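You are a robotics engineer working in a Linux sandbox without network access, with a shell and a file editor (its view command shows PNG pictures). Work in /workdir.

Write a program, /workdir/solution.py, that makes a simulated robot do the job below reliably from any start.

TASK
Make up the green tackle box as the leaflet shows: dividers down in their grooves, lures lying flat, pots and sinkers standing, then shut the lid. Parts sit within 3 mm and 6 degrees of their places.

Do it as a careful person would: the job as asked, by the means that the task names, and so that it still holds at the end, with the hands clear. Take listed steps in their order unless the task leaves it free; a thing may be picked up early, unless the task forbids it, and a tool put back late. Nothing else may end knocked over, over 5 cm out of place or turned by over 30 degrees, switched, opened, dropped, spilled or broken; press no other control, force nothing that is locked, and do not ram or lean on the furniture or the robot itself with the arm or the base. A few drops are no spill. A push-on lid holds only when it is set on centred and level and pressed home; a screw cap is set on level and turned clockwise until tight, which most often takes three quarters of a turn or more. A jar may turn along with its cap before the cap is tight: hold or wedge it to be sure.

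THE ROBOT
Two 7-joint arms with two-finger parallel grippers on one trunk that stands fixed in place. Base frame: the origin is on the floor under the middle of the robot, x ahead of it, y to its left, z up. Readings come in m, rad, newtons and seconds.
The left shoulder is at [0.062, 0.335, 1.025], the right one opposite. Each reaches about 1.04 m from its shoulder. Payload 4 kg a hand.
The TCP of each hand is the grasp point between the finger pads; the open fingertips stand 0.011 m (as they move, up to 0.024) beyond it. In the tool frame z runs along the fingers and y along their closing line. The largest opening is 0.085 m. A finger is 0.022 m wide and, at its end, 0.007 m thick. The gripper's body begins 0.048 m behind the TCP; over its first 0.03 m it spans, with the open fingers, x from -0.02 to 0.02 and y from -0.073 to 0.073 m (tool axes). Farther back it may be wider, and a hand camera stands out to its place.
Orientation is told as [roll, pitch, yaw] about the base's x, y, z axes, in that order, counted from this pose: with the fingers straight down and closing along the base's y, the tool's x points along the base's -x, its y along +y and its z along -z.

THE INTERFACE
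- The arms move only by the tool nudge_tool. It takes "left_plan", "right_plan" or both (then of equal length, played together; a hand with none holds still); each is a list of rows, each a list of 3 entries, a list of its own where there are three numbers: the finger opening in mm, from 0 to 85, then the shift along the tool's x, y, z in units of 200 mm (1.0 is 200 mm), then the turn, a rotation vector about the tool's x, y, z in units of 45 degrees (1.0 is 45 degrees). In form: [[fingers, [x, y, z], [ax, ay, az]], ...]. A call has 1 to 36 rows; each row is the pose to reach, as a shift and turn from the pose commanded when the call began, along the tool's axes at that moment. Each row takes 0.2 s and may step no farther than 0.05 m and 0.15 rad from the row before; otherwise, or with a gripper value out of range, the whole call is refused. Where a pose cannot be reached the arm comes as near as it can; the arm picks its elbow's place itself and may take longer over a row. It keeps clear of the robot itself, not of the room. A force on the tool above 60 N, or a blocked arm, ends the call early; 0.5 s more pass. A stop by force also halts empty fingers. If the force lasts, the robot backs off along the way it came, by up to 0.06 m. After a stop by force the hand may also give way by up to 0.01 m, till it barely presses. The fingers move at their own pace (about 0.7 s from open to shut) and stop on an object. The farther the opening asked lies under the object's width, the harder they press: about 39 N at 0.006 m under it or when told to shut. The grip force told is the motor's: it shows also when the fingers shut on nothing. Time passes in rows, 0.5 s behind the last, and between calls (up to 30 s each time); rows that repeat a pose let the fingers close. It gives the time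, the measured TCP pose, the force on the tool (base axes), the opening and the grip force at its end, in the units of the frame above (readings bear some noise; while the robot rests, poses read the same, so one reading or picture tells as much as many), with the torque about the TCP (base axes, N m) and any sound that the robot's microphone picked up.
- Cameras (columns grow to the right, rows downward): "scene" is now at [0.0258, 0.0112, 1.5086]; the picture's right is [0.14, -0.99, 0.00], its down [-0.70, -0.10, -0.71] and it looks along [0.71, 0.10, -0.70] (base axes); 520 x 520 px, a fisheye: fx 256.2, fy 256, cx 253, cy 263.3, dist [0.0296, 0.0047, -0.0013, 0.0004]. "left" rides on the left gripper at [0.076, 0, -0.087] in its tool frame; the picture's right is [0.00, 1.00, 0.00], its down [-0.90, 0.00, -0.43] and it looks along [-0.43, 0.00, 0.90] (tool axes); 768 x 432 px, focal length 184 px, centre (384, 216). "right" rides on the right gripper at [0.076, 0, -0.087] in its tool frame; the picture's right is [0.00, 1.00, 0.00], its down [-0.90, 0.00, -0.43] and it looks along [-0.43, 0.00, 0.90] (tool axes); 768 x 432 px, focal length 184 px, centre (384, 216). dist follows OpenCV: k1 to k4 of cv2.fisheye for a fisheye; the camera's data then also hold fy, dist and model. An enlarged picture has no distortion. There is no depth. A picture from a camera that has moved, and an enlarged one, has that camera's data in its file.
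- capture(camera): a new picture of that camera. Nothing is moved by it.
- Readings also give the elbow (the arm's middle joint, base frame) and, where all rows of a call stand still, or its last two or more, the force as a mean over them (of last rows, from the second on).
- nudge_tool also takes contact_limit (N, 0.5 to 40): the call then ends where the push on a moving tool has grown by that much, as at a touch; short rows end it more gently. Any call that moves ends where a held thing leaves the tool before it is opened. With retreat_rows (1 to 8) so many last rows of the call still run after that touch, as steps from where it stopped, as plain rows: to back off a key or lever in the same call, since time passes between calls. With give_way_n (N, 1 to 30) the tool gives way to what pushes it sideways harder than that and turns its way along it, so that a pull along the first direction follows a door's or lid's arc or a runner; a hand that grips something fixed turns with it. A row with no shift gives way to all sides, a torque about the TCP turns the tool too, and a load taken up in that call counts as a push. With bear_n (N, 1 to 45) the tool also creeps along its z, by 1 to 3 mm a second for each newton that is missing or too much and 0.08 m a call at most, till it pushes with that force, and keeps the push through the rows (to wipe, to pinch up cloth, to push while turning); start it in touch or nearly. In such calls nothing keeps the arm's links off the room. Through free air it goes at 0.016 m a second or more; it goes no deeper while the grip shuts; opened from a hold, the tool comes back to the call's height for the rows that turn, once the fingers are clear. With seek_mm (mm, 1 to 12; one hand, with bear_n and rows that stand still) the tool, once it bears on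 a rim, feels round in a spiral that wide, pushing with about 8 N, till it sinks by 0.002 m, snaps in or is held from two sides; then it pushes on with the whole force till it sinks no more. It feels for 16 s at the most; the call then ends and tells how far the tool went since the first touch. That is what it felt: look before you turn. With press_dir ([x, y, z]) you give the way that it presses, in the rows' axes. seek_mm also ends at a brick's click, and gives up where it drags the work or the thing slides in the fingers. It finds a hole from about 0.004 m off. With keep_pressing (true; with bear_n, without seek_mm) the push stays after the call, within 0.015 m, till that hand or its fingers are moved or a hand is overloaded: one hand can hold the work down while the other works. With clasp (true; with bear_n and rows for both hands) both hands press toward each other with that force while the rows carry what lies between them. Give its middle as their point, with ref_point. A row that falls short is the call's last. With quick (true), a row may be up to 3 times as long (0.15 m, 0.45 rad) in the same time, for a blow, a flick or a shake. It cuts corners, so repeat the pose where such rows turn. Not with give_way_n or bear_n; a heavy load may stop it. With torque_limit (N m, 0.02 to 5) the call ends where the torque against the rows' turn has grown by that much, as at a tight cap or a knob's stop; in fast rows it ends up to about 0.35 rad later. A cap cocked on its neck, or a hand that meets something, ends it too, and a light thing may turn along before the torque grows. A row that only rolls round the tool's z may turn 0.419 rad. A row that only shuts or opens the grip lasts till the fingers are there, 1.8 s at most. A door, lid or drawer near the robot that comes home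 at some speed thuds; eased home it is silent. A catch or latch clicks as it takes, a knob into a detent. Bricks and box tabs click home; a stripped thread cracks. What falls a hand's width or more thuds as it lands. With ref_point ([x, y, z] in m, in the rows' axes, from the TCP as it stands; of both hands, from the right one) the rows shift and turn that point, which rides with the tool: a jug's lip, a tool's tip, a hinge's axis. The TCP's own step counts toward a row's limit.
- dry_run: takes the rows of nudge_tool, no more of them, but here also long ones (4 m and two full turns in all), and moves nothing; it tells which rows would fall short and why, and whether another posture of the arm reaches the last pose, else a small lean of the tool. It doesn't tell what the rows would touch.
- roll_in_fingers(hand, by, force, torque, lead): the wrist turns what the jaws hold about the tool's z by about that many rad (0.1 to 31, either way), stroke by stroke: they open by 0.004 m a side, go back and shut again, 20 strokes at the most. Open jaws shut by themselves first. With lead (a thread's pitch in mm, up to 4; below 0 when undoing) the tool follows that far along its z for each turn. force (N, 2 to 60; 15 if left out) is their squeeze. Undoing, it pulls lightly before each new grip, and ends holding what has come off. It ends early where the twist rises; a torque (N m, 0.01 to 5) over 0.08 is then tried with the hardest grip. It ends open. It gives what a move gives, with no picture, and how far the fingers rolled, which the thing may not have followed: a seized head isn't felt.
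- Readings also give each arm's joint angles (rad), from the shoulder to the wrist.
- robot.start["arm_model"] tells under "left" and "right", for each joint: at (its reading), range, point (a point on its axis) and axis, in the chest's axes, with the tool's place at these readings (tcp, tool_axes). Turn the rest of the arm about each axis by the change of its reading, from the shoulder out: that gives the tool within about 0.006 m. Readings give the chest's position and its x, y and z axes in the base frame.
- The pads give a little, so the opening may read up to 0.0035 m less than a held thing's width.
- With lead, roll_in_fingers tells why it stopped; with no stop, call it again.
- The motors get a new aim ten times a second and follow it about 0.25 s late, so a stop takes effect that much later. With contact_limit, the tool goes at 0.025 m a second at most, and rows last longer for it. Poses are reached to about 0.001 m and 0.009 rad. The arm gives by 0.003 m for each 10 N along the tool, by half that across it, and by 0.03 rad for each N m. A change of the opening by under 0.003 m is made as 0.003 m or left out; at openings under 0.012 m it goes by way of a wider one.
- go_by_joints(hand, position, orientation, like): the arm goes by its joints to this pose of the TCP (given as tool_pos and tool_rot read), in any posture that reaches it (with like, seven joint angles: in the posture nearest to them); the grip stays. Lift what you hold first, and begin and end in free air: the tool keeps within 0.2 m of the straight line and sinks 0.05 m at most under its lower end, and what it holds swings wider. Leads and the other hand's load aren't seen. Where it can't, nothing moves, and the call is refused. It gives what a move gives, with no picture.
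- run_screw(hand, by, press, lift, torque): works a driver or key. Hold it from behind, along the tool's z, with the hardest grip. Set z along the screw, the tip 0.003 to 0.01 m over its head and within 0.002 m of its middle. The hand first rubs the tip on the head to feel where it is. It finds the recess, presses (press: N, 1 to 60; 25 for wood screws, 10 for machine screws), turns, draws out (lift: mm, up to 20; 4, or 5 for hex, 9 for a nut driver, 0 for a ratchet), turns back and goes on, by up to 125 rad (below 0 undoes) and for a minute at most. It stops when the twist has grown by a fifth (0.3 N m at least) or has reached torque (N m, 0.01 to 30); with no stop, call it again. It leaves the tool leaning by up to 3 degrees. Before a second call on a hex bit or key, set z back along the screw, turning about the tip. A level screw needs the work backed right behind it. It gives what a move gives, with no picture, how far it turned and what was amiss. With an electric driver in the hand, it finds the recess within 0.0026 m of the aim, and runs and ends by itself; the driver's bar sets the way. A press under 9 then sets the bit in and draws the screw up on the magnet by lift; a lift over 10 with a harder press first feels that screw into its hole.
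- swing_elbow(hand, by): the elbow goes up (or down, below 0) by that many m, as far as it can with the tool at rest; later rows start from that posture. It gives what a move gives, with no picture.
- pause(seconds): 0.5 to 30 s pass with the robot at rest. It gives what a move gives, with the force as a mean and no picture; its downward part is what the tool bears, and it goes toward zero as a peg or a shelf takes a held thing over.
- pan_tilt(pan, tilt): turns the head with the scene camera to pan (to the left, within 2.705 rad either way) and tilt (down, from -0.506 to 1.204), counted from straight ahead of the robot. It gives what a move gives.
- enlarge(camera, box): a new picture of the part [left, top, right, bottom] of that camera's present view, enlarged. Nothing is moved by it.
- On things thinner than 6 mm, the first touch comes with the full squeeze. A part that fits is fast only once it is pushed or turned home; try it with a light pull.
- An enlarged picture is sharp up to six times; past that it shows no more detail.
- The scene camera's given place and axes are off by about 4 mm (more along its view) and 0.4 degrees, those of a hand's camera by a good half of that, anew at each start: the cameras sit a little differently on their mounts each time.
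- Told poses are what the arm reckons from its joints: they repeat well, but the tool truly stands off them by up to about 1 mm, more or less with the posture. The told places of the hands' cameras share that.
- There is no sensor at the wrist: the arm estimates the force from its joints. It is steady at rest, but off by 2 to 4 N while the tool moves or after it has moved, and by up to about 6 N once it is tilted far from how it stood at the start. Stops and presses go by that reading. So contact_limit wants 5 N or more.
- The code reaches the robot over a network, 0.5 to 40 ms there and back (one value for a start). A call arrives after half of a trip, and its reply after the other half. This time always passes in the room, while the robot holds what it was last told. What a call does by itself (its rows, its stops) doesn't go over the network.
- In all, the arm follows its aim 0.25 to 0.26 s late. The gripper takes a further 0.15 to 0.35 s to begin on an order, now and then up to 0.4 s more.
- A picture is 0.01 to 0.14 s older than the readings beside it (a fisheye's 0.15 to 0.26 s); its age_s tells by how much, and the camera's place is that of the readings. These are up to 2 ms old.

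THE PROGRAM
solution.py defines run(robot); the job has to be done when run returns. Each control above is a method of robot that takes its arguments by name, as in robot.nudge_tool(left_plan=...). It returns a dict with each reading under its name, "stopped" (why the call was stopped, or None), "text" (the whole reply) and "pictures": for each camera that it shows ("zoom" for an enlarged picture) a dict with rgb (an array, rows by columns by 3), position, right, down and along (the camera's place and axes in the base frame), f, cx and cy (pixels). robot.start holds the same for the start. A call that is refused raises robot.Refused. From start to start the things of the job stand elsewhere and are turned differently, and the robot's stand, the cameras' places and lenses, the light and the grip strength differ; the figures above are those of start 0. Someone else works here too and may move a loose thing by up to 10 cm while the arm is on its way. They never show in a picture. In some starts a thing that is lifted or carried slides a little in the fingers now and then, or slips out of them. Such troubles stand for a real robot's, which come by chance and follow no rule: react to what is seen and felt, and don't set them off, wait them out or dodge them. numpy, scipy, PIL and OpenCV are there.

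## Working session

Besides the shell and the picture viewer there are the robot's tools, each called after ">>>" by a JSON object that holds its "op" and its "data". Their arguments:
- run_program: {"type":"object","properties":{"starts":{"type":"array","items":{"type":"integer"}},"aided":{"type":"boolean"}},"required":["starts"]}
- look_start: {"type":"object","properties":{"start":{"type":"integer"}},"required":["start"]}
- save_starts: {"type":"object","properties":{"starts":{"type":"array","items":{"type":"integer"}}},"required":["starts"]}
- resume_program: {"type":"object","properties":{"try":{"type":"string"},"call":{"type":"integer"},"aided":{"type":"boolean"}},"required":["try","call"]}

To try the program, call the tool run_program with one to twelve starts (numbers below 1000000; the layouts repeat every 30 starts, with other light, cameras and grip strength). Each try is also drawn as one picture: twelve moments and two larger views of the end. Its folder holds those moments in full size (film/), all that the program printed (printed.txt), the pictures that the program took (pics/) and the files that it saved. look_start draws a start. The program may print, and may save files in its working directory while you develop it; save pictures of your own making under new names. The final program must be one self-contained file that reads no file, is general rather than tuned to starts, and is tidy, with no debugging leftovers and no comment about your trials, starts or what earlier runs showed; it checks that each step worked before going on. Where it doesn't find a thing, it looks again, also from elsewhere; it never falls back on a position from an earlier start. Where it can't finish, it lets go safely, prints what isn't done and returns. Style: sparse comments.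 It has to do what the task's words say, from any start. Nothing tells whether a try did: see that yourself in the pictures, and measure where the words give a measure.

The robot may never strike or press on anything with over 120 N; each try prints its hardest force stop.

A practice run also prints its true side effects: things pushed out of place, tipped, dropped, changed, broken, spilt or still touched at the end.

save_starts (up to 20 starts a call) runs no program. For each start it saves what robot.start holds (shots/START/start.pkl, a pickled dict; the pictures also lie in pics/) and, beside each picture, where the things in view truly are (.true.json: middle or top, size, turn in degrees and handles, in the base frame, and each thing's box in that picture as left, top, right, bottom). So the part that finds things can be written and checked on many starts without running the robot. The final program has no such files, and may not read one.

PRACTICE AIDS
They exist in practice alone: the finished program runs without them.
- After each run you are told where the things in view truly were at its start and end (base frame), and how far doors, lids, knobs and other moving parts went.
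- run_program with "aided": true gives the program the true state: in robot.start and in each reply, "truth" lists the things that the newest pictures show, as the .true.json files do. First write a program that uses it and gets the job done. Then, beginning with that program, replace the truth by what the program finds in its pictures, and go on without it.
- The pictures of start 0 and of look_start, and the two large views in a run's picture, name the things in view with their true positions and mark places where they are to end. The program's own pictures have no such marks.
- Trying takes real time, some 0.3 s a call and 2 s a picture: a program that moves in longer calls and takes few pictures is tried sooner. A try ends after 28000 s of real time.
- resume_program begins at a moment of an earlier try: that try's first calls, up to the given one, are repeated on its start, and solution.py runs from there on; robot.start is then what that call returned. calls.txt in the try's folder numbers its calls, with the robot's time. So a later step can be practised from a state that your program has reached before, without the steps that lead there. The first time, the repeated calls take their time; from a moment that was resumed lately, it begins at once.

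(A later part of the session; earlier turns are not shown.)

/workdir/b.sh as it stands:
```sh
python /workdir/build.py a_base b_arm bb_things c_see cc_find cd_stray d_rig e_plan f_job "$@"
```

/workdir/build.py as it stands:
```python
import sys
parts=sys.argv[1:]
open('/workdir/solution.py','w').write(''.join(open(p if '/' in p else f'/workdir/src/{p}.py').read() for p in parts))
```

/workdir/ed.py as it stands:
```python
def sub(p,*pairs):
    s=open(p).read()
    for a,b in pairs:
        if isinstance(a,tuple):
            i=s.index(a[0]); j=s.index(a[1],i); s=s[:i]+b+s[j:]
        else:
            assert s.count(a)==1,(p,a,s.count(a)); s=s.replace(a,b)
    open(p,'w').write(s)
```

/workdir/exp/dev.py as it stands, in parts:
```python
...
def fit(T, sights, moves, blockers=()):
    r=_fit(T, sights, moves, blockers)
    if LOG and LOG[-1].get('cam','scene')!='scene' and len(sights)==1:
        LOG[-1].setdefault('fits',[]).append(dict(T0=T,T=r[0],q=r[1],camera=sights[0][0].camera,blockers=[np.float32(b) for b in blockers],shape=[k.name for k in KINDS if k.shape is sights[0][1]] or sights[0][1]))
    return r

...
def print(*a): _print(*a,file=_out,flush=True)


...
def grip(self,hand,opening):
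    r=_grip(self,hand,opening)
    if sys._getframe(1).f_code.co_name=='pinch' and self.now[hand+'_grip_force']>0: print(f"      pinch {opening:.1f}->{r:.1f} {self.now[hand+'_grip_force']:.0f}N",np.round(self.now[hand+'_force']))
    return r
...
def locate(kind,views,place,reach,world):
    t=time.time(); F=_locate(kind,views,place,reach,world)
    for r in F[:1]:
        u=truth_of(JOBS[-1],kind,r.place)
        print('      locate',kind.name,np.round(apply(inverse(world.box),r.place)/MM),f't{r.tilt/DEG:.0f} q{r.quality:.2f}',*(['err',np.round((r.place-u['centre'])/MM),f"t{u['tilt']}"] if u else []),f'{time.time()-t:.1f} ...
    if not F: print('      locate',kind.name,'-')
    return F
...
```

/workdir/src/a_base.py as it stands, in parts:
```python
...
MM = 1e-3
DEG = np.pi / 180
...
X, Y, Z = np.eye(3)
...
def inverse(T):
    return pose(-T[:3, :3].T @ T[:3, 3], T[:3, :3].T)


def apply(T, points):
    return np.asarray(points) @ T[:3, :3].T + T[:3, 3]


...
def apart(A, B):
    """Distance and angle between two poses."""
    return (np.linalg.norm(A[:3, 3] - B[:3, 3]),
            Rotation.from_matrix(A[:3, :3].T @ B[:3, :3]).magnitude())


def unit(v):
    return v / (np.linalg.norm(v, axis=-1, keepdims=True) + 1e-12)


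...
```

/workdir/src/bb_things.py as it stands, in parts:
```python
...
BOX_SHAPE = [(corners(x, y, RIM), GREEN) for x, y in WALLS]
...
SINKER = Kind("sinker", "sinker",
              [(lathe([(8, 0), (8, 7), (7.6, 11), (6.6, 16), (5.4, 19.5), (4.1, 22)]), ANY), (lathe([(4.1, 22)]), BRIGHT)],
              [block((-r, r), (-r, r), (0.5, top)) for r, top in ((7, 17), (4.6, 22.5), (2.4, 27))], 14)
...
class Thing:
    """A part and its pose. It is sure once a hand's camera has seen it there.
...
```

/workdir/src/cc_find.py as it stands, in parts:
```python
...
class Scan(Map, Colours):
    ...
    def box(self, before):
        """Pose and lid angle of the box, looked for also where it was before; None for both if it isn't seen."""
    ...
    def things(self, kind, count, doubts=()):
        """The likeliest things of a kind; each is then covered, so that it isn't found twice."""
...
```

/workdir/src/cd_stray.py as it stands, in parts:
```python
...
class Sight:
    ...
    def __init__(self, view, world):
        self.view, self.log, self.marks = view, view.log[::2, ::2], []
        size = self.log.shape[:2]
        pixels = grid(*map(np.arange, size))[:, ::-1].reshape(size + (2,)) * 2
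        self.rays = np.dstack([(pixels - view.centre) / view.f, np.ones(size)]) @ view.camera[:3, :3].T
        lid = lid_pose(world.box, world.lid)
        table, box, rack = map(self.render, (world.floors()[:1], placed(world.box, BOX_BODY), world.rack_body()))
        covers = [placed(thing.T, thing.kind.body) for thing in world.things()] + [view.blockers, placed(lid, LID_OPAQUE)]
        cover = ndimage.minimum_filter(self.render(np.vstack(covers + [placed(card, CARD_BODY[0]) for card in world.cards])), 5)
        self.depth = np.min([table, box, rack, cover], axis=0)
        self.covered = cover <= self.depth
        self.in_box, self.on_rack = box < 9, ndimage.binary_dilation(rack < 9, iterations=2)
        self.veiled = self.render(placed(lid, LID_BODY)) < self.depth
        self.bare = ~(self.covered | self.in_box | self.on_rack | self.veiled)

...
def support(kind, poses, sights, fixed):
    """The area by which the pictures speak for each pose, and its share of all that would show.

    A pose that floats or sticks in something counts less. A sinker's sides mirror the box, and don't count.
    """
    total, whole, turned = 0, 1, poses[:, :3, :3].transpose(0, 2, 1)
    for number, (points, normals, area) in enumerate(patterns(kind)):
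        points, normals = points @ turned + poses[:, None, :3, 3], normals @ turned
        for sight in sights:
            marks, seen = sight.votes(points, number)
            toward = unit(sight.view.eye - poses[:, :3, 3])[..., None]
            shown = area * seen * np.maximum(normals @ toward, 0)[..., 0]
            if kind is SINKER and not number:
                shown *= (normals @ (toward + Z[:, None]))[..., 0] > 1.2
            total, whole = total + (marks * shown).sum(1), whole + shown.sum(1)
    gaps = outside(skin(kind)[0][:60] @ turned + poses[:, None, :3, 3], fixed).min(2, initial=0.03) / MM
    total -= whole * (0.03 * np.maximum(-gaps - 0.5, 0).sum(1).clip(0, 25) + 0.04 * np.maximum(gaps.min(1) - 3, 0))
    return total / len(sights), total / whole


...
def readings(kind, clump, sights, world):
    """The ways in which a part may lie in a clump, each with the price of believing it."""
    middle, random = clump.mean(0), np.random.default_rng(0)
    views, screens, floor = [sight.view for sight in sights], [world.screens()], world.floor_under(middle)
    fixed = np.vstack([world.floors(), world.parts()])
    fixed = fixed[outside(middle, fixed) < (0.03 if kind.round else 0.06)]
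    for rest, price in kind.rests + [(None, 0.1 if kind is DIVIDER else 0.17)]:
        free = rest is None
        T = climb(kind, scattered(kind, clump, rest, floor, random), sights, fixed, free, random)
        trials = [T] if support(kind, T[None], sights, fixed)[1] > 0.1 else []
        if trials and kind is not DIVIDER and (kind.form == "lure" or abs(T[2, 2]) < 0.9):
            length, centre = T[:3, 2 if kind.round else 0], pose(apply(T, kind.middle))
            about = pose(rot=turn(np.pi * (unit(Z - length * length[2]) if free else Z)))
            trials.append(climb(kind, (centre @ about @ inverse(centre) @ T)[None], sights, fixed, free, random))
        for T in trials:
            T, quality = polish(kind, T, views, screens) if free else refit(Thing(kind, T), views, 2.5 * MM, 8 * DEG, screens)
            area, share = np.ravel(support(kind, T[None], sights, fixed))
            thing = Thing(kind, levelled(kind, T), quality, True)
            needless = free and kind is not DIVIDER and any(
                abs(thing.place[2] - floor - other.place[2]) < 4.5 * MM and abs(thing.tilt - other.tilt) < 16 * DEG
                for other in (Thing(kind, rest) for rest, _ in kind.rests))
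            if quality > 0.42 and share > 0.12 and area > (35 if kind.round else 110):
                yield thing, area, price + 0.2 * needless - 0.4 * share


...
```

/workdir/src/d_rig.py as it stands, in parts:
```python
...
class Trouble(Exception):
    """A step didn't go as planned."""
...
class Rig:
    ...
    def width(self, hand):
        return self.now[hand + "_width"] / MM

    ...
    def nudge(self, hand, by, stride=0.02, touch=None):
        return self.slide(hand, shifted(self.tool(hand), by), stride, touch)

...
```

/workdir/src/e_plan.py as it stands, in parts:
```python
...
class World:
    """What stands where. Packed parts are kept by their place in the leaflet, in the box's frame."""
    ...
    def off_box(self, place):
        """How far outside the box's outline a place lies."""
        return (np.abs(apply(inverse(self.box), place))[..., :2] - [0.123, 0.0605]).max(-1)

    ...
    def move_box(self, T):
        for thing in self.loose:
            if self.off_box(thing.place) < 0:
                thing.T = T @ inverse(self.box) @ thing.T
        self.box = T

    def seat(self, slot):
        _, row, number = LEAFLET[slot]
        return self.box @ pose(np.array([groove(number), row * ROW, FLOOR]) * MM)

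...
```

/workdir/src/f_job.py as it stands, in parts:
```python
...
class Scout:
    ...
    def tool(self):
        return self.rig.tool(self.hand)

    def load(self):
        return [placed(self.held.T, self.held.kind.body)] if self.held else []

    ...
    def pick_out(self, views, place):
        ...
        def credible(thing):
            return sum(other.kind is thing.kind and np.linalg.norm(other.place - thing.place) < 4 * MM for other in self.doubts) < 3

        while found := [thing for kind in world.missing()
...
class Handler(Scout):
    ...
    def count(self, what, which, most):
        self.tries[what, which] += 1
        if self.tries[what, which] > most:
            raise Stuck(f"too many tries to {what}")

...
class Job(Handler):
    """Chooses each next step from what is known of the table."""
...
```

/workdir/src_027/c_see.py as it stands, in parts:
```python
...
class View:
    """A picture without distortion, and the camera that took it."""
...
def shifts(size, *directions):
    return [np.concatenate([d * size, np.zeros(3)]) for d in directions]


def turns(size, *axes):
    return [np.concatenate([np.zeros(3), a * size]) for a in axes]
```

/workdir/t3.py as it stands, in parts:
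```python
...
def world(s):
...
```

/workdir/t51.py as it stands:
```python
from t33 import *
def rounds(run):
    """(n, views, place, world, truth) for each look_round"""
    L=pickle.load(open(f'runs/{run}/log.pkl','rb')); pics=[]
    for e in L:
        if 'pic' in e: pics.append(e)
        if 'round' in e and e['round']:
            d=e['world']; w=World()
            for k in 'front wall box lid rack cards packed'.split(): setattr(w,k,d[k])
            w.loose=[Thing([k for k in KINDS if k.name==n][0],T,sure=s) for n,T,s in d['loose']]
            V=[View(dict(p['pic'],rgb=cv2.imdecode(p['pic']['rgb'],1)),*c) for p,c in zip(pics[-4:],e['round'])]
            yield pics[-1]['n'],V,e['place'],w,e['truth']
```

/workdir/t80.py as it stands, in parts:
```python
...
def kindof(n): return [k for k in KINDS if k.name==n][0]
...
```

```bash
cd /workdir; cat > t95.py <<'E'
from t80 import *
import time,multiprocessing as mp
D=pickle.load(open('boxrounds.pkl','rb'))
def case(i):
    run,n,P,place,d,tr=D[i]; w=World(); vars(w).update(d); w.packed=dict(w.packed)
    w.loose=[Thing(kindof(k),T,sure=s) for k,T,s in d['loose']]
    return run,n,P,place,w,tr
def unknown(w,tr,place):
    return [t for t in tr if 'sinker' in t['name'] and np.linalg.norm((place-t['centre'])[:2])<0.16 and all(np.linalg.norm(k.place-t['centre'])>0.008 for k in w.things() if k.kind is SINKER)]
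def views(P): return [View(dict(p,rgb=cv2.imdecode(p['rgb'],1)),c,b) for p,c,b in P]
def one(i):
    run,n,P,place,w,tr=case(i); V=views(P); U=unknown(w,tr,place)
    T,q=fit(w.box,[(v,BOX_SHAPE) for v in V],shifts(14*MM,X,Y)+shifts(2*MM,Z)+turns(84*MM,Z))
    close=V[0].f>600 and np.linalg.norm(V[0].eye-place)<0.2
    if q>0.4 and not close: w.move_box(T)
    t0=time.time(); F=locate(SINKER,V,place,0.024 if close else 0.17,w); S=[t for t in tr if 'sinker' in t['name']]
    s=f"{run} {n} {'close' if close else 'far'} "+' '.join(f"U{np.round(apply(inverse(w.box),np.array(u['centre']))/MM)}t{u['tilt']}" for u in U)
    kind='miss' if U else 'none'
    if F:
        f=F[0]; u=min(S,key=lambda t:np.linalg.norm(f.place-t['centre']),default=None); e=np.linalg.norm(f.place-u['centre'])/MM if u else 999
        kind='false' if e>15 else 'good' if e<5 and abs(f.tilt/DEG-u['tilt'])<25 else 'rough'
        s+=f" -> {np.round(apply(inverse(w.box),f.place)/MM)} t{f.tilt/DEG:.0f} q{f.quality:.2f} e{e:.0f}"
    return kind,s
if __name__=='__main__':
    idx=[]
    for i in range(len(D)):
        run,n,P,place,w,tr=case(i); U=unknown(w,tr,place)
        boxed=[u for u in U if w.off_box(np.array(u['centre']))<0]
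        if (boxed if sys.argv[1]=='pos' else (not U and i%int(sys.argv[1])==0)): idx.append(i)
    print(len(idx),'cases',flush=True); C=Counter()
    with mp.Pool(2) as p:
        for kind,s in p.imap(one,idx):
            C[kind]+=1
            if kind not in('none','good'): print(kind,s,flush=True)
    print(C)
E
export OMP_NUM_THREADS=1 OPENBLAS_NUM_THREADS=1; time python t95.py pos > pos0.txt; cat pos0.txt | cut -c1-150
```

```text
226 cases
false 025_start13 477 far U[-107.  -30.   17.]t0 U[109.  30.  17.]t0 U[86. 29. 17.]t0 -> [ 95. -30.  11.] t101 q0.58 e60
false 025_start13 485 far U[-107.  -30.   17.]t0 U[109.  30.  17.]t0 U[86. 29. 17.]t0 -> [ 94. -30.  11.] t101 q0.60 e60
false 025_start13 538 far U[-107.  -30.   17.]t0 -> [ 89. -30.  11.] t101 q0.64 e60
false 025_start13 590 far U[109.  30.  16.]t0 U[85. 29. 16.]t0 -> [ 94. -29.  11.] t101 q0.51 e60
false 025_start13 624 far U[-107.  -30.   17.]t0 U[110.  30.  17.]t0 U[86. 29. 17.]t0 -> [ 95. -30.  11.] t101 q0.61 e60
false 025_start13 677 far U[-107.  -30.   17.]t0 -> [ 90. -30.  11.] t101 q0.62 e59
false 025_start13 728 far U[109.  30.  16.]t0 U[85. 29. 16.]t0 -> [ 93. -29.  11.] t101 q0.51 e59
false 025_start13 762 far U[-107.  -30.   17.]t0 U[109.  30.  17.]t0 U[86. 29. 17.]t0 -> [ 95. -30.  11.] t101 q0.59 e60
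false 025_start13 815 far U[-107.  -30.   17.]t0 -> [ 90. -30.  11.] t101 q0.62 e59
false 025_start13 866 far U[109.  30.  16.]t0 U[85. 30. 16.]t0 -> [ 93. -29.  11.] t101 q0.49 e60
false 026_start12 292 far U[82. 29. 17.]t0 -> [-116.  -28.   31.] t76 q0.42 e175
false 026_start12 323 far U[82. 29. 18.]t0 U[ 39. -33.  12.]t101 -> [-157.  -89.    8.] t101 q0.46 e204
false 026_start12 351 far U[83. 29. 17.]t0 U[ 35. -17.  11.]t101 -> [-160.  -87.    8.] t101 q0.58 e207
false 026_start12 376 far U[83. 29. 17.]t0 U[ 35. -17.  11.]t101 -> [-10.  20.  11.] t101 q0.44 e58
miss 026_start16 250 far U[-64. -35.  11.]t101
miss 026_start16 284 far U[-64. -35.  11.]t101
false 026_start16 313 far U[-59. -36.  11.]t101 -> [-81. -29.  21.] t34 q0.44 e25
rough 026_start16 369 far U[-59. -35.  11.]t101 U[ 53. -46.  11.]t101 -> [ 54. -45.  16.] t122 q0.58 e5
false 026_start20 414 far U[-20. -14.  12.]t101 U[-53.  18.  12.]t101 -> [ 89. -33.  11.] t101 q0.55 e111
false 026_start22 316 far U[-109.  -28.   17.]t0 -> [-94.  36.  20.] t69 q0.61 e66
false 026_start22 381 far U[-109.  -28.   17.]t0 -> [ 72. -28.  11.] t101 q0.47 e181
false 026_start22 407 far U[-109.  -28.   17.]t0 -> [ 74. -29.  11.] t101 q0.47 e184
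false 026_start22 438 far U[-109.  -28.   17.]t0 -> [ 71. -29.  11.] t101 q0.48 e180
false 026_start29 443 far U[-101.   37.   12.]t101 U[-5. 48. 12.]t101 -> [ 39. -11.  20.] t83 q0.73 e75
false 026_start29 477 far U[14. 17. 17.]t0 U[-101.   37.   11.]t101 U[-5. 48. 11.]t101 -> [ 39. -12.  20.] t89 q0.75 e38
rough 026_start3 276 far U[-8. 11. 11.]t101 -> [-152.   76.    7.] t101 q0.47 e10
rough 026_start3 306 far U[-8. 11. 11.]t101 -> [-149.   72.    9.] t77 q0.49 e13
false 026_start5 356 far U[-56.  29.  11.]t101 -> [-29. -43.  22.] t90 q0.48 e78
false 026_start5 443 far U[-108.   28.   17.]t0 U[-18. -18.  11.]t101 U[-56.  29.  11.]t101 -> [-30. -44.  23.] t91 q0.48 e31
miss 027_start1 1391 far U[106.  27.  17.]t0 U[-111.  -30.   17.]t0
miss 027_start1 1399 far U[87. 17. 16.]t72
rough 027_start1 1408 far U[87. 17. 16.]t72 -> [85. 20. 11.] t101 q0.44 e6
miss 027_start1 1477 far U[87. 17. 16.]t72 U[106.  26.  17.]t0 U[-111.  -30.   17.]t0
rough 027_start1 1486 close U[87. 17. 16.]t72 -> [83. 19. 11.] t101 q0.44 e7
miss 027_start1 1515 far U[87. 17. 15.]t72 U[106.  27.  16.]t0 U[-111.  -30.   16.]t0
miss 027_start1 1555 far U[87. 17. 16.]t73 U[106.  26.  17.]t0 U[-111.  -30.   17.]t0
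miss 027_start14 639 far U[83. 35. 18.]t0
miss 027_start14 661 far U[83. 35. 18.]t0
miss 027_start14 723 far U[82. 35. 17.]t0
miss 027_start14 755 far U[82. 35. 18.]t0
miss 027_start14 835 far U[82. 36. 18.]t0
miss 027_start14 874 far U[82. 36. 18.]t0
miss 027_start14 954 far U[82. 35. 18.]t0
miss 027_start14 1043 far U[82. 35. 17.]t0
miss 027_start14 1138 far U[83. 36. 18.]t0
miss 027_start14 1186 far U[83. 35. 18.]t0
miss 027_start14 1258 far U[83. 35. 17.]t0
miss 027_start14 1329 far U[82. 35. 18.]t0
miss 027_start14 1398 far U[83. 36. 18.]t0
miss 027_start14 1508 far U[83. 35. 17.]t0
miss 027_start14 1548 far U[83. 36. 18.]t0
miss 027_start14 1599 far U[83. 35. 18.]t0
miss 027_start14 1638 far U[83. 36. 18.]t0
miss 027_start14 1674 far U[83. 36. 18.]t0
miss 027_start14 1733 far U[83. 35. 18.]t0
miss 027_start14 1771 far U[83. 35. 18.]t0
miss 027_start14 1809 far U[82. 35. 18.]t0
miss 027_start14 1883 far U[82. 35. 18.]t0
miss 027_start14 1912 far U[82. 35. 18.]t0
miss 027_start14 2050 far U[82. 35. 18.]t0
miss 027_start14 2143 far U[82. 35. 17.]t0
false 029_start2 273 far U[-60. -30.  16.]t0 U[159.  32.  16.]t0 U[133.  30.  16.]t0 -> [143. -29.  11.] t82 q0.59 e60
miss 029_start2 283 close U[-60. -30.  16.]t0 U[133.  30.  16.]t0
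miss 038_start121 456 far U[84. 29. 17.]t0 U[110.  29.  17.]t0 U[-109.  -29.   17.]t0
miss 038_start121 530 far U[84. 30. 17.]t0 U[110.  29.  17.]t0 U[-110.  -29.   17.]t0
miss 038_start121 644 far U[85. 29. 17.]t0 U[110.  30.  17.]t0 U[-109.  -30.   17.]t0
miss 038_start122 549 far U[84. 29. 17.]t0
miss 038_start122 576 far U[85. 29. 17.]t0
miss 038_start122 608 far U[85. 29. 17.]t0
miss 038_start122 636 far U[85. 29. 17.]t0
miss 038_start122 661 far U[85. 29. 17.]t0
miss 038_start122 686 far U[84. 29. 17.]t0
miss 038_start122 713 far U[85. 29. 18.]t0
miss 043_start129 41 close U[84. 29. 18.]t0 U[109.  31.  18.]t0
miss 043_start129 61 close U[84. 29. 18.]t0
miss 043_start129 84 far U[84. 29. 18.]t0
miss 043_start129 92 close U[-107.  -27.   18.]t0
miss 044_start129 41 close U[84. 29. 18.]t0 U[109.  31.  18.]t0
miss 045_start129 41 close U[84. 29. 18.]t0 U[109.  31.  18.]t0
miss 045_start129 144 close U[-108.  -27.   18.]t0
rough 048_start132 892 far U[-104.   -9.   36.]t56 -> [-111.   -9.   33.] t100 q0.76 e8
miss 049_start151 599 far U[84. 30. 17.]t0 U[109.  30.  17.]t0 U[-108.  -28.   17.]t0
miss 049_start153 892 far U[-112.  -44.   12.]t92
miss 049_start153 902 far U[-112.  -43.   13.]t92
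miss 049_start153 910 close U[-112.  -44.   12.]t92
miss 049_start153 920 far U[-112.  -43.   12.]t92
rough 049_start153 966 far U[-112.  -42.   12.]t92 -> [-104.  -40.   15.] t0 q0.63 e8
miss 049_start153 1053 far U[-112.  -43.   12.]t92
miss 049_start153 1211 far U[-112.  -43.   12.]t92
rough 049_start153 1258 far U[-111.  -42.   12.]t92 -> [-104.  -40.   15.] t0 q0.62 e8
miss 049_start153 1266 close U[-112.  -43.   12.]t92
Counter({'good': 135, 'miss': 58, 'false': 25, 'rough': 8})
real	4m41.376s
user	9m0.280s
sys	0m10.681s
```

```bash
cd /workdir; cat > /tmp/e.py <<'E'
import sys; sys.path.insert(0,'/workdir')
from ed import sub
sub('src/cd_stray.py',
('''        self.view, self.log, self.marks = view, view.log[::2, ::2], []
''','''        self.view, self.world, self.log, self.marks = view, world, view.log[::2, ::2], []
'''),
('''    A pose that floats or sticks in something counts less. A sinker's sides mirror the box, and don't count.
''','''    A pose that floats or sticks in something counts less. A sinker mirrors what is round it: in the box only its top is grey.
'''),
('''                shown *= (normals @ (toward + Z[:, None]))[..., 0] > 1.2
''','''                walled = (sight.world.off_box(poses[:, :3, 3]) < 0)[:, None] & (marks < 0)
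                shown *= (normals @ unit(toward[..., 0] + Z)[..., None])[..., 0] > np.where(walled, 0.92, 0.62)
'''))
E
python /tmp/e.py; sh b.sh; head -5 t0.py; python t92.py 049_start153 "(892,902,910,920)" "(-110,-38,12)" | grep -A3 -E "^[0-9]|clump [0-9]+ \[-1[01]" | cut -c1-120
```

```text
import sys,glob,os,time
for p in sorted(glob.glob('/workdir/src/[a-z]*.py')): exec(compile(open(p).read(),p,'exec'))
from dat import *
import geo
def draw(view,items,blockers=(),im=None,k=1):
892 [array([83.8, 30.6, 16.4]), array([-111.6,  -41.9,   11.4]), array([108.6,  30.3,  16.4])]
  clump 21 [-108.  -35.   17.]
      0 [-100.  -33.   15.] 0 [8.26 0.79] [3.03 0.49] 0.4
      0.02 [-112.  -39.   11.] 101 [30.88  0.81] [17.56  0.73] 0.53
      0.17 [-108.  -41.   17.] 124 [33.97  0.85] [-0.57 -0.02] 0.6
902 [array([83.6, 29.3, 16.6]), array([-111.6,  -43.6,   11.6]), array([108.5,  29. ,  16.6])]
  clump 59 [-133.  -39.    5.]
      0 [-121.  -57.   11.] 0 [-11.16  -1.07] [-15.95  -1.07] 0.42
      0.02 [-134.  -39.    7.] 101 [33.16  0.18] [12.94  0.07] 0.21
--
  clump 46 [-108.  -40.   15.]
      0 [-108.  -38.   15.] 0 [2.97 0.03] [-2.62 -0.03] 0.6
      0.02 [-109.  -43.   11.] 101 [62.14  0.62] [45.36  0.4 ] 0.56
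      0.17 [-110.  -38.   19.] 127 [67.91  0.82] [52.69  0.66] 0.5
  clump 8 [-103.  -68.    8.]
      0 [-95. -54.  11.] 0 [-0.03 -0.11] [-1.8  -1.04] 0.4
      0.02 [-105.  -41.    7.] 101 [32.55  0.57] [22.72  0.29] 0.49
      0.17 [-107.  -42.   12.] 126 [64.26  0.78] [37.56  0.64] 0.47
--
  clump 5 [-105.  -47.    9.]
      0 [-96. -44.  15.] 0 [0. 0.] [-2.94 -0.93] 0.45
      0.02 [-111.  -42.   11.] 101 [63.15  0.7 ] [49.87  0.51] 0.67
      0.17 [-109.  -37.   18.] 121 [68.45  0.8 ] [41.92  0.39] 0.51
910 [array([83.6, 29.3, 16.6]), array([-111.6,  -43.6,   11.6]), array([108.5,  29. ,  16.6])]
  clump 83 [-132.  -39.    5.]
      0 [-119.  -43.   11.] 0 [-9.45 -0.56] [-43.68  -0.98] 0.2
      0.02 [-132.  -43.    7.] 101 [41.42  0.25] [11.22  0.08] 0.13
--
  clump 50 [-108.  -39.   14.]
      0 [-108.  -39.   15.] 0 [1.06 0.01] [-7.42 -0.07] 0.31
      0.02 [-111.  -42.   11.] 101 [65.16  0.67] [58.98  0.62] 0.57
      0.17 [-110.  -42.   12.] 97 [74.1   0.68] [71.33  0.68] 0.7
  clump 32 [-107.  -68.    7.]
      0 [-95. -54.  11.] 0 [-1.56 -0.97] [-11.93  -1.17] 0.22
      0.02 [-119.  -71.    7.] 101 [19.79  0.11] [-15.7   -0.09] 0.11
      0.17 [-109.  -38.   11.] 122 [48.76  0.7 ] [45.74  0.66] 0.27
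--
920 [array([83.6, 29.3, 16.6]), array([-111.6,  -43.6,   11.6]), array([108.5,  29. ,  16.6])]
  clump 18 [-108.  -37.   15.]
      0 [-99. -37.  15.] 0 [9.93 0.93] [2.34 0.5 ] 0.35
      0.02 [-107.  -40.   11.] 101 [25.11  0.81] [-2.4  -0.06] 0.47
      0.17 [-109.  -40.   15.] 53 [29.08  0.85] [23.47  0.78] 0.61
```

```bash
cd /workdir; export OMP_NUM_THREADS=1 OPENBLAS_NUM_THREADS=1; git status 2>/dev/null | head -1; cat > /tmp/e.py <<'E'
import sys; sys.path.insert(0,'/workdir')
from ed import sub
sub('src/cd_stray.py',
('''            if quality > 0.42 and share > 0.12 and area > (35 if kind.round else 110):
''','''            least = 15 if kind is SINKER and world.off_box(thing.place) < 0 else 35 if kind.round else 110
            if quality > 0.42 and share > 0.12 and area > least:
'''))
E
python /tmp/e.py; time python t95.py pos > pos1.txt; diff <(cut -d' ' -f1-3 pos0.txt) <(cut -d' ' -f1-3 pos1.txt) | grep '^[<>]' | sort -k3,4 -s | tr '\n' ';'; echo; grep -E "049_start153|027_start1 |048|Counter" pos1.txt
```

```text
< miss 026_start16 250;< miss 026_start16 284;< false 026_start16 313;< rough 026_start16 369;< false 026_start20 414;< false 026_start5 443;> false 026_start7 340;> false 026_start7 368;> false 026_start7 404;< miss 027_start1 1391;> false 027_start1 1391;> rough 027_start1 1564;< miss 027_start14 1508;> false 027_start14 1508;< miss 027_start14 1638;> false 027_start14 1638;< miss 027_start14 2050;> false 027_start14 2050;< miss 027_start14 2143;> false 027_start14 2143;< miss 027_start14 661;> false 027_start14 661;< miss 027_start14 723;> false 027_start14 723;< miss 027_start14 755;> false 027_start14 755;< miss 029_start2 283;> false 029_start2 283;< miss 038_start122 549;> false 038_start122 549;< miss 038_start122 576;> false 038_start122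 576;< miss 038_start122 608;> false 038_start122 608;< miss 038_start122 661;> false 038_start122 661;< miss 038_start122 686;> false 038_start122 686;< miss 043_start129 84;> false 043_start129 84;< miss 049_start153 1053;< miss 049_start153 1211;< miss 049_start153 1266;< miss 049_start153 902;< miss 049_start153 910;< miss 049_start153 920;> rough 049_start153 920;< Counter({'good': 135, 'miss':;> Counter({'good': 142, 'false':;
false 027_start1 1391 far U[106.  27.  17.]t0 U[-111.  -30.   17.]t0 -> [14. 49. 11.] t101 q0.46 e80
miss 027_start1 1399 far U[87. 17. 16.]t72
rough 027_start1 1408 far U[87. 17. 16.]t72 -> [82. 20. 11.] t101 q0.48 e7
miss 027_start1 1477 far U[87. 17. 16.]t72 U[106.  26.  17.]t0 U[-111.  -30.   17.]t0
rough 027_start1 1486 close U[87. 17. 16.]t72 -> [83. 19. 11.] t101 q0.46 e7
miss 027_start1 1515 far U[87. 17. 15.]t72 U[106.  27.  16.]t0 U[-111.  -30.   16.]t0
miss 027_start1 1555 far U[87. 17. 16.]t73 U[106.  26.  17.]t0 U[-111.  -30.   17.]t0
rough 027_start1 1564 far U[87. 17. 16.]t73 -> [83. 19. 11.] t101 q0.45 e6
rough 048_start132 892 far U[-104.   -9.   36.]t56 -> [-107.  -10.   30.] t84 q0.74 e7
miss 049_start153 892 far U[-112.  -44.   12.]t92
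rough 049_start153 920 far U[-112.  -43.   12.]t92 -> [-108.  -39.   17.] t45 q0.61 e8
rough 049_start153 966 far U[-112.  -42.   12.]t92 -> [-104.  -40.   15.] t0 q0.63 e8
rough 049_start153 1258 far U[-111.  -42.   12.]t92 -> [-104.  -40.   15.] t0 q0.62 e8
Counter({'good': 142, 'false': 40, 'miss': 35, 'rough': 9})
real	5m17.656s
user	10m10.962s
sys	0m11.125s
```

```bash
cd /workdir; cat exp/slip.py; cat > /tmp/e.py <<'E'
import sys; sys.path.insert(0,'/workdir')
from ed import sub
sub('src/f_job.py',
('''            return sum(other.kind is thing.kind and np.linalg.norm(other.place - thing.place) < 4 * MM for other in self.doubts) < 3
''','''            near = 4 * MM if world.off_box(thing.place) < 0.02 else 0.03
            return sum(other.kind is thing.kind and np.linalg.norm(other.place - thing.place) < near for other in self.doubts) < 3
'''))
E
python /tmp/e.py; grep -n -E "no free way" -B3 -A3 runs/049_start145/log.txt | cut -c1-170 | head -70; grep ^END runs/049_start145/log.txt
```

```text
# dev only: lets go of parts on purpose, to practise the recoveries
import os
RATE=0.22
_put=Job.put; _rnd=None; _dropped=set()
def put(self,stance):
    global _rnd
    w=self.world
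    if _rnd is None: _rnd=np.random.default_rng(int(abs(w.box[0,3])*1e7)+SEED)
    key=(self.held.kind.name,len(w.packed))
    if w.off_box(stance.T[:3,3])<0 and key not in _dropped and _rnd.uniform()<RATE and len(_dropped)<3:
        _dropped.add(key)
        if _rnd.uniform()<0.6:
            self.enter(stance); self.rig.nudge(self.hand,np.r_[_rnd.normal(size=2)*5,-_rnd.uniform(0,25)]*MM); where='box'
        else: where='table'; self.rig.nudge(self.hand,np.r_[_rnd.normal(size=2)*15,20]*MM)
        print('DROP',self.held.kind.name,where); a=self.rig.asked[self.hand]
        self.rig.grip(self.hand,self.rig.width(self.hand)+8); self.rig.grip(self.hand,a)
        raise Trouble('practice drop')
    return _put(self,stance)
Job.put=put
SEED=0
41-      see q0.95 [0.2 0.1] t0
42-      book 3 [0.2 0.1 0. ] 0.3 q0.95 
43-[196 243s] take divider@[0.307 0.3   0.761] right p1.6 w2.5 o19.5 lean12
44:Looking again: no free way for the arm
45-[198 247s] survey
46-      stock True missing [] lid 125 whi0.74 ora0.88 gre0.87 red0.86 yel0.86 blu0.85 sin0.83 sin0.81 sin0.79
47-[205 249s] take divider@[0.307 0.3   0.761] right p2.0 w2.5 o19.5 lean12
48:Looking again: no free way for the arm
49-[205 249s] survey
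50-      stock True missing [] lid 125 whi0.74 ora0.88 gre0.87 red0.86 yel0.84 blu0.85 sin0.84 sin0.82 sin0.80
51-[212 255s] take divider@[0.307 0.3   0.761] right p1.6 w2.5 o19.5 lean12
52:Looking again: no free way for the arm
53-[212 255s] survey
54-      stock True missing [] lid 125 whi0.73 ora0.88 gre0.87 red0.86 yel0.86 blu0.85 sin0.84 sin0.82 sin0.76
55-[219 261s] take divider@[0.307 0.3   0.761] right p2.3 w2.5 o19.5 lean12
56:Looking again: no free way for the arm
57-[219 261s] survey
58-      stock True missing [] lid 125 whi0.72 ora0.88 gre0.87 red0.86 yel0.85 blu0.85 sin0.86 sin0.82 sin0.80
59-[226 267s] take divider@[0.307 0.3   0.761] right p2.1 w2.5 o19.5 lean12
60:Looking again: no free way for the arm
61-[226 267s] survey
62-      stock True missing [] lid 125 whi0.73 ora0.88 gre0.87 red0.86 yel0.86 blu0.85 sin0.84 sin0.81 sin0.75
63-[233 272s] take divider@[0.307 0.3   0.761] right p2.4 w2.5 o19.5 lean12
64:Looking again: no free way for the arm
65-[233 272s] survey
66-      stock True missing [] lid 125 whi0.71 ora0.88 gre0.87 red0.86 yel0.86 blu0.85 sin0.83 sin0.82 sin0.78
67-[240 277s] take divider@[0.299 0.267 0.761] left p1.4 w55 o72 lean15
END divid 0,0,z19,t0 | divid -0,0,z19,t0 | divid -0,-1,z19,t0 | divid 0,1,z19,t0 | divid 1,1,z19,t0 | divid 0,0,z19,t0 | minno 0,1,z12,t3,y-1 | poppe 2,-1,z12,t3,y1 | crank 0,1,z12,t3,y0 | shot 2,1,z17,t0 | swive 1,1,z17,t0 | bead 3,-0,z17,t0 | sinke 1,0,z17,t0 | sinke -0,2,z17,t0 | sinke -1,1,z17,t0
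```

```bash
cd /workdir; grep -n -E "red bead|book 11|inspect|check|lower_lid|latch" runs/049_start145/log.txt | cut -c1-170 | tail -20; python t32.py 049_start145 0 9999 2>/dev/null | tail -12 | cut -c1-260; cat t32.py
```

```text
254:[831 1080s] take red bead pot@[ 0.322 -0.26   0.753] right p-0.1 w28 o45 lean0
260:      book 11 [ 2.  -0.6  0. ] -0.0 q0.74 
288:[956 1277s] inspect
302:      book 11 [ 1.9 -0.4  0. ] -0.0 q0.87 
384:[1201 1629s] check
385:[1201 1629s] inspect
395:      book 11 [ 1.9 -0.4  0. ] -0.0 q0.86 
413:[1235 1695s] lower_lid left  
414:[1247 1715s] latch
800 ['see_box', 'verify'] minno -72,34,z11 t25 y0 | poppe 73,-26,z12 t25 y2 | shot 2,31,z17 t0 y-0
830 ['see_box', 'verify'] swive 48,31,z17 t0 y0
864 ['see_box', 'verify'] bead -69,-30,z17 t0 y0
898 ['see_box', 'verify'] sinke 83,31,z17 t0 y-0
988 ['see', 'g'] poppe 74,-28,z12 t10 y2
999 ['see', 'g'] poppe 74,-30,z12 t3 y1
1019 ['see', 'g'] minno -72,32,z12 t11 y0
1024 ['see', 'g'] minno -72,34,z11 t25 y0
1030 ['see', 'g'] minno -72,32,z12 t11 y0
1044 ['see', 'g'] minno -72,30,z12 t4 y-1
1111 ['see_box', 'verify'] sinke 108,32,z17 t0 y-0
1200 ['see_box', 'verify'] sinke -108,-30,z17 t0 y0
import pickle,sys,numpy as np
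# truth of the box's contents, in its frame, whenever it changes
L=pickle.load(open(f'runs/{sys.argv[1]}/log.pkl','rb')); a,b=map(int,sys.argv[2:4]); last={}; B=None; lastB=None
for e in L:
    if 'pic' not in e or not e.get('truth') or not a<=e['n']<=b: continue
    t=[t for t in e['truth'] if 'tackle' in t['name']]
    if not t: continue
    t=t[0]; c,s=np.cos(np.radians(t['yaw'])),np.sin(np.radians(t['yaw'])); out=[]
    B=np.array([*t['centre'][:2],t['yaw']/500])
    if lastB is None or np.abs(B-lastB).max()>0.0015: out.append(f"BOX {t['centre'][:2]} {t['yaw']}"); lastB=B
    for u in e['truth']:
        if u is t: continue
        d=(np.array(u['centre'])-t['centre'])*1e3; p=np.array([c*d[0]+s*d[1],-s*d[0]+c*d[1],u['centre'][2]*1e3-740,u.get('tilt',0)/3,((u['yaw']-t['yaw']+90)%180-90)*('lure' in u['name'])])
        if abs(p[0])>125 or abs(p[1])>62 or p[2]>50: continue
        k=(u['name'],round(p[0]/24*2) if 'sinker' in u['name'] or 'divider' in u['name'] else 0, p[1]>0)
        if k not in last or np.abs(last[k]-p).max()>1.9:
            if not('divider' in u['name'] and u['tilt']<2 and p[2]<20): out.append(f"{u['name'].split()[1][:5]} {p[0]:.0f},{p[1]:.0f},z{p[2]:.0f} t{u['tilt']} y{p[4]:.0f}")
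            last[k]=p
    if out: print(e['n'],e['by'][:2],' | '.join(out))
```

```bash
cd /workdir; cat > t96.py <<'E'
import glob,re,numpy as np,sys
from collections import defaultdict
D=defaultdict(list); Bk=defaultdict(list)
for d in sorted(sum((glob.glob(f'runs/{r}_*') for r in sys.argv[1:]),[])):
    txt=open(d+'/log.txt').read()
    if 'made up and shut' not in txt: continue
    l=[l for l in txt.split('\n') if l.startswith('END')]
    for p in l[0][4:].split(' | ') if l else []:
        n,v=p.split(); v=v.split(','); D[n].append([float(v[0]),float(v[1])])
    seen=set()
    for m in re.finditer(r'book (\d+) \[\s*(\S+)\s+(\S+)\s+(\S+)\s*\]',txt):
        s=int(m[1])
        if s not in seen: seen.add(s); Bk[s].append([float(m[2]),float(m[3])])
for n,v in D.items():
    v=np.array(v); r=np.linalg.norm(v,axis=1); print(n,len(v),v.mean(0).round(1),v.std(0).round(1),np.sort(r)[-5:].round(1))
for s in sorted(Bk):
    v=np.array(Bk[s]); r=np.linalg.norm(v,axis=1); print(s,len(v),np.median(v,0).round(1),np.sort(r)[-7:].round(1))
E
python t96.py 048 049; python -c "
import pickle;L=pickle.load(open('runs/049_start145/log.pkl','rb'));print([e for e in L if e.get('truth')][-1]['truth'][:3])"
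```

```text
divid 108 [0.  0.1] [0.5 0.7] [1.4 1.4 1.4 1.4 1.4]
minno 18 [0.4 0.3] [0.8 0.7] [1.  1.4 2.  2.  2.2]
poppe 18 [-0.2 -0.3] [0.9 1.1] [1.4 1.4 1.4 2.2 4.1]
crank 18 [-0.1  0.2] [0.8 1. ] [1.4 1.4 2.  2.  2.2]
shot 18 [0.2 0.1] [0.8 0.7] [1.  1.4 1.4 1.4 2.2]
swive 18 [-0.1  0.2] [0.9 0.5] [1.  1.  1.4 1.4 2. ]
bead 18 [0.4 0.2] [1.  0.9] [2.  2.  2.  2.2 3. ]
sinke 54 [0.  0.2] [0.7 1. ] [2.  2.  2.2 2.2 3.2]
0 18 [0.1 0. ] [0.4 0.6 0.6 0.7 0.8 0.9 0.9]
1 18 [-0.1  0.1] [ 0.4  0.5  0.5  0.5  0.6  0.6 19.9]
2 18 [-0. -0.] [0.4 0.5 0.5 0.6 0.7 0.8 0.9]
3 18 [-0.  0.] [0.6 0.7 0.7 0.7 0.7 0.8 1. ]
4 18 [0. 0.] [0.4 0.5 0.5 0.5 0.6 0.7 0.7]
5 18 [-0.1  0. ] [0.4 0.4 0.6 0.6 0.6 0.7 0.7]
6 18 [-0.   0.1] [1.  1.1 1.1 1.4 1.4 1.5 2.2]
7 18 [0.4 0. ] [1.9 3.6 4.1 4.1 4.4 4.5 5.2]
8 18 [ 0.3 -0. ] [0.9 1.  1.  1.2 1.2 1.3 1.4]
9 18 [-0.  0.] [0.8 0.9 1.  1.3 1.3 1.3 1.3]
10 18 [-0.1  0.2] [0.7 0.7 0.8 0.9 1.3 1.4 1.4]
11 18 [0.2 0. ] [0.8 1.1 1.2 1.4 1.5 1.6 2.1]
12 18 [ 0.2 -0. ] [0.9 0.9 1.2 1.2 1.3 1.6 1.9]
13 18 [-0.2  0.2] [1.1 1.1 1.1 1.2 1.3 1.3 1.7]
14 18 [ 0.4 -0.1] [0.8 1.  1.  1.1 1.1 1.3 1.6]
[{'name': 'green tackle box', 'centre': [0.386, 0.071, 0.757], 'size': [0.246, 0.121, 0.034], 'yaw': -16.0, 'tilt': 0, 'foot_top_z': [0.74, 0.774]}, {'name': 'box divider', 'centre': [0.371, 0.106, 0.759], 'size': [0.003, 0.055, 0.03], 'yaw': 164.0, 'tilt': 0, 'foot_top_z': [0.744, 0.773]}, {'name': 'box divider', 'centre': [0.463, 0.08, 0.759], 'size': [0.003, 0.055, 0.03], 'yaw': 164.0, 'tilt': 0, 'foot_top_z': [0.744, 0.773]}]
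```

```bash
cd /workdir; cat > exp/sdrop.py <<'E'

# dev only: lets go of sinkers over their cells, to practise the recoveries
_see_box=Job.see_box; _rnd=None; _dropped=set(); TMAX=3000
def see_box(self,reach,views=None):
    global _rnd
    _see_box(self,reach,views); w=self.world
    if _rnd is None: _rnd=np.random.default_rng(int(abs(w.box[0,3])*1e7))
    if self.held and self.held.kind is SINKER and reach<3*MM and sys._getframe(1).f_code.co_name=='put':
        key=min((12,13,14),key=lambda s:apart(w.seat(s),self.tool())[0])
        if key not in _dropped:
            _dropped.add(key); by=np.r_[_rnd.normal(size=2)*[2.5,6],_rnd.uniform(0,22)]*MM
            self.rig.nudge(self.hand,w.box[:3,:3]@by); print('DROP',key,(by/MM).round()); a=self.rig.asked[self.hand]
            self.rig.grip(self.hand,self.rig.width(self.hand)+8); self.rig.grip(self.hand,a)
            raise Trouble('practice drop')
Job.see_box=see_box
E
sh b.sh exp/dev.py exp/sdrop.py
```

```text
(no output)
```

>>> {"op": "run_program", "data": {"starts": [156,158,159,161], "aided": true}}

```text
start 156: the program ran to its end; ended at 2061 s after 1075 calls; force stops 0; side effects: none; picture: runs/051_start156/film.png
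truly, at the start (base frame, m): green tackle box middle [0.444, -0.05, 0.757], turned -173.0 degrees; box divider middle [0.32, 0.363, 0.761], turned -91.0 degrees; box divider middle [0.319, 0.329, 0.761], turned -91.0 degrees; box divider middle [0.319, 0.295, 0.761], turned -91.0 degrees; box divider middle [0.318, 0.261, 0.761], turned -91.0 degrees; box divider middle [0.317, 0.227, 0.761], turned -91.0 degrees; box divider middle [0.317, 0.193, 0.761], turned -91.0 degrees; green minnow lure middle [0.412, 0.143, 0.748], turned -132.0 degrees; white popper lure middle [0.491, 0.332, 0.748], turned 38.0 degrees; orange crank lure middle [0.48, 0.145, 0.748], turned -94.0 degrees; yellow shot pot middle [0.624, -0.162, 0.753], turned 148.0 degrees; blue swivel pot middle [0.258, -0.006, 0.753], turned 141.0 degrees; red bead pot middle [0.369, -0.249, 0.753], turned -30.0 degrees; bell sinker middle [0.557, -0.346, 0.753], turned -21.0 degrees; bell sinker middle [0.335, -0.17, 0.753], turned -174.0 degrees; bell sinker middle [0.491, -0.15, 0.753], turned 30.0 degrees
truly, at the end (base frame, m): green tackle box middle [0.421, -0.011, 0.757], turned -173.0 degrees; box divider middle [0.512, 0.03, 0.759], turned -173.0 degrees; box divider middle [0.393, 0.016, 0.759], turned -173.0 degrees; box divider middle [0.465, 0.025, 0.759], turned -173.0 degrees; box divider middle [0.446, 0.161, 0.755], turned 30.0 degrees; box divider middle [0.353, -0.048, 0.759], turned 7.0 degrees; box divider middle [0.448, -0.037, 0.759], turned 7.0 degrees; green minnow lure middle [0.495, -0.032, 0.752], turned -173.0 degrees; white popper lure middle [0.346, 0.01, 0.752], turned 6.0 degrees; orange crank lure middle [0.429, 0.02, 0.752], turned -173.0 degrees; yellow shot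 pot middle [0.423, -0.039, 0.757], turned 79.0 degrees; blue swivel pot middle [0.377, -0.046, 0.757], turned 103.0 degrees; red bead pot middle [0.488, 0.028, 0.757], turned 44.0 degrees; bell sinker middle [0.446, -0.28, 0.753], turned -125.0 degrees; bell sinker middle [0.335, -0.17, 0.753], turned -174.0 degrees; bell sinker middle [0.315, -0.068, 0.751], turned -148.0 degrees

start 158: the program ran to its end; ended at 2288 s after 1384 calls; force stops 0; side effects: none; picture: runs/051_start158/film.png
truly, at the start (base frame, m): green tackle box middle [0.48, 0.077, 0.757], turned 5.0 degrees; box divider middle [0.425, 0.478, 0.761], turned -97.0 degrees; box divider middle [0.421, 0.444, 0.761], turned -97.0 degrees; box divider middle [0.417, 0.41, 0.761], turned -97.0 degrees; box divider middle [0.413, 0.376, 0.761], turned -97.0 degrees; box divider middle [0.408, 0.343, 0.761], turned -97.0 degrees; box divider middle [0.404, 0.309, 0.761], turned -97.0 degrees; green minnow lure middle [0.55, 0.243, 0.748], turned 43.0 degrees; white popper lure middle [0.632, 0.293, 0.748], turned 107.0 degrees; orange crank lure middle [0.607, 0.406, 0.748], turned -71.0 degrees; yellow shot pot middle [0.464, -0.343, 0.753], turned 29.0 degrees; blue swivel pot middle [0.466, -0.094, 0.753], turned 102.0 degrees; red bead pot middle [0.698, -0.028, 0.753], turned -116.0 degrees; bell sinker middle [0.451, -0.288, 0.753], turned -51.0 degrees; bell sinker middle [0.352, -0.151, 0.753], turned -22.0 degrees; bell sinker middle [0.518, -0.243, 0.753], turned 117.0 degrees
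truly, at the end (base frame, m): green tackle box middle [0.479, 0.078, 0.757], turned 4.0 degrees; box divider middle [0.453, 0.105, 0.759], turned -175.0 degrees; box divider middle [0.549, 0.114, 0.759], turned 4.0 degrees; box divider middle [0.572, 0.115, 0.759], turned -176.0 degrees; box divider middle [0.386, 0.042, 0.759], turned -176.0 degrees; box divider middle [0.433, 0.045, 0.759], turned -176.0 degrees; box divider middle [0.505, 0.051, 0.759], turned -175.0 degrees; green minnow lure middle [0.406, 0.102, 0.752], turned 4.0 degrees; white popper lure middle [0.554, 0.054, 0.752], turned 4.0 degrees; orange crank lure middle [0.469, 0.048, 0.752], turned 4.0 degrees; yellow shot pot middle [0.477, 0.108, 0.757], turned 130.0 degrees; blue swivel pot middle [0.523, 0.111, 0.757], turned 114.0 degrees; red bead pot middle [0.41, 0.043, 0.757], turned -104.0 degrees; bell sinker middle [0.587, 0.117, 0.757], turned 30.0 degrees; bell sinker middle [0.561, 0.112, 0.757], turned 40.0 degrees; bell sinker middle [0.373, 0.04, 0.757], turned -142.0 degrees

start 159: the program ran to its end; ended at 1575 s after 1009 calls; force stops 0; side effects: none; picture: runs/051_start159/film.png
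truly, at the start (base frame, m): green tackle box middle [0.575, 0.03, 0.757], turned -90.0 degrees; box divider middle [0.408, 0.437, 0.761], turned -80.0 degrees; box divider middle [0.414, 0.403, 0.761], turned -80.0 degrees; box divider middle [0.42, 0.37, 0.761], turned -80.0 degrees; box divider middle [0.426, 0.336, 0.761], turned -80.0 degrees; box divider middle [0.432, 0.303, 0.761], turned -80.0 degrees; box divider middle [0.438, 0.269, 0.761], turned -80.0 degrees; green minnow lure middle [0.576, 0.495, 0.748], turned 66.0 degrees; white popper lure middle [0.541, 0.401, 0.748], turned 142.0 degrees; orange crank lure middle [0.635, 0.229, 0.748], turned -82.0 degrees; yellow shot pot middle [0.462, 0.045, 0.753], turned 35.0 degrees; blue swivel pot middle [0.503, -0.162, 0.753], turned 29.0 degrees; red bead pot middle [0.474, -0.301, 0.753], turned -140.0 degrees; bell sinker middle [0.46, -0.022, 0.753], turned 89.0 degrees; bell sinker middle [0.575, -0.155, 0.753], turned 149.0 degrees; bell sinker middle [0.554, -0.334, 0.753], turned 72.0 degrees
truly, at the end (base frame, m): green tackle box middle [0.574, 0.029, 0.757], turned -90.0 degrees; box divider middle [0.544, 0.077, 0.759], turned -90.0 degrees; box divider middle [0.603, -0.067, 0.759], turned 90.0 degrees; box divider middle [0.544, 0.005, 0.759], turned -90.0 degrees; box divider middle [0.544, 0.125, 0.759], turned -90.0 degrees; box divider middle [0.604, -0.044, 0.759], turned 90.0 degrees; box divider middle [0.604, 0.053, 0.759], turned 90.0 degrees; green minnow lure middle [0.603, 0.102, 0.752], turned 91.0 degrees; white popper lure middle [0.544, -0.044, 0.752], turned 90.0 degrees; orange crank lure middle [0.545, 0.042, 0.752], turned 89.0 degrees; yellow shot pot middle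 [0.604, 0.03, 0.757], turned 65.0 degrees; blue swivel pot middle [0.603, -0.019, 0.757], turned 45.0 degrees; red bead pot middle [0.545, 0.102, 0.757], turned -97.0 degrees; bell sinker middle [0.603, -0.055, 0.757], turned 150.0 degrees; bell sinker middle [0.544, 0.137, 0.757], turned 36.0 degrees; bell sinker middle [0.606, -0.079, 0.757], turned 53.0 degrees

start 161: the program ran to its end; ended at 3038 s after 1396 calls; force stops 0; side effects: none; picture: runs/051_start161/film.png
truly, at the start (base frame, m): green tackle box middle [0.609, 0.071, 0.757], turned 128.0 degrees; box divider middle [0.449, 0.439, 0.761], turned -90.0 degrees; box divider middle [0.449, 0.405, 0.761], turned -90.0 degrees; box divider middle [0.449, 0.371, 0.761], turned -90.0 degrees; box divider middle [0.45, 0.337, 0.761], turned -90.0 degrees; box divider middle [0.45, 0.303, 0.761], turned -90.0 degrees; box divider middle [0.45, 0.269, 0.761], turned -90.0 degrees; green minnow lure middle [0.594, 0.454, 0.748], turned 27.0 degrees; white popper lure middle [0.597, 0.286, 0.748], turned 76.0 degrees; orange crank lure middle [0.681, 0.3, 0.748], turned -78.0 degrees; yellow shot pot middle [0.822, -0.015, 0.753], turned 19.0 degrees; blue swivel pot middle [0.439, -0.211, 0.753], turned -48.0 degrees; red bead pot middle [0.427, -0.116, 0.753], turned 6.0 degrees; bell sinker middle [0.568, -0.142, 0.753], turned 139.0 degrees; bell sinker middle [0.688, -0.118, 0.753], turned -101.0 degrees; bell sinker middle [0.452, -0.274, 0.753], turned -142.0 degrees
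truly, at the end (base frame, m): green tackle box middle [0.603, 0.071, 0.757], turned 120.0 degrees; box divider middle [0.59, 0.036, 0.759], turned -60.0 degrees; box divider middle [0.542, 0.119, 0.759], turned -60.0 degrees; box divider middle [0.593, -0.199, 0.755], turned -30.0 degrees; box divider middle [0.594, 0.32, 0.755], turned 150.0 degrees; box divider middle [0.617, 0.106, 0.759], turned -60.0 degrees; box divider middle [0.53, 0.14, 0.759], turned -60.0 degrees; green minnow lure middle [0.605, -0.02, 0.752], turned 106.0 degrees; white popper lure middle [0.455, -0.038, 0.748], turned -140.0 degrees; orange crank lure middle [0.623, 0.077, 0.752], turned -76.0 degrees; yellow shot pot middle [0.578, 0.056, 0.757], turned -91.0 degrees; blue swivel pot middle [0.553, 0.098, 0.757], turned 31.0 degrees; red bead pot middle [0.673, 0.026, 0.757], turned -5.0 degrees; bell sinker middle [0.443, -0.12, 0.753], turned 49.0 degrees; bell sinker middle [0.688, -0.118, 0.753], turned -101.0 degrees; bell sinker middle [0.452, -0.274, 0.753], turned -142.0 degrees
```

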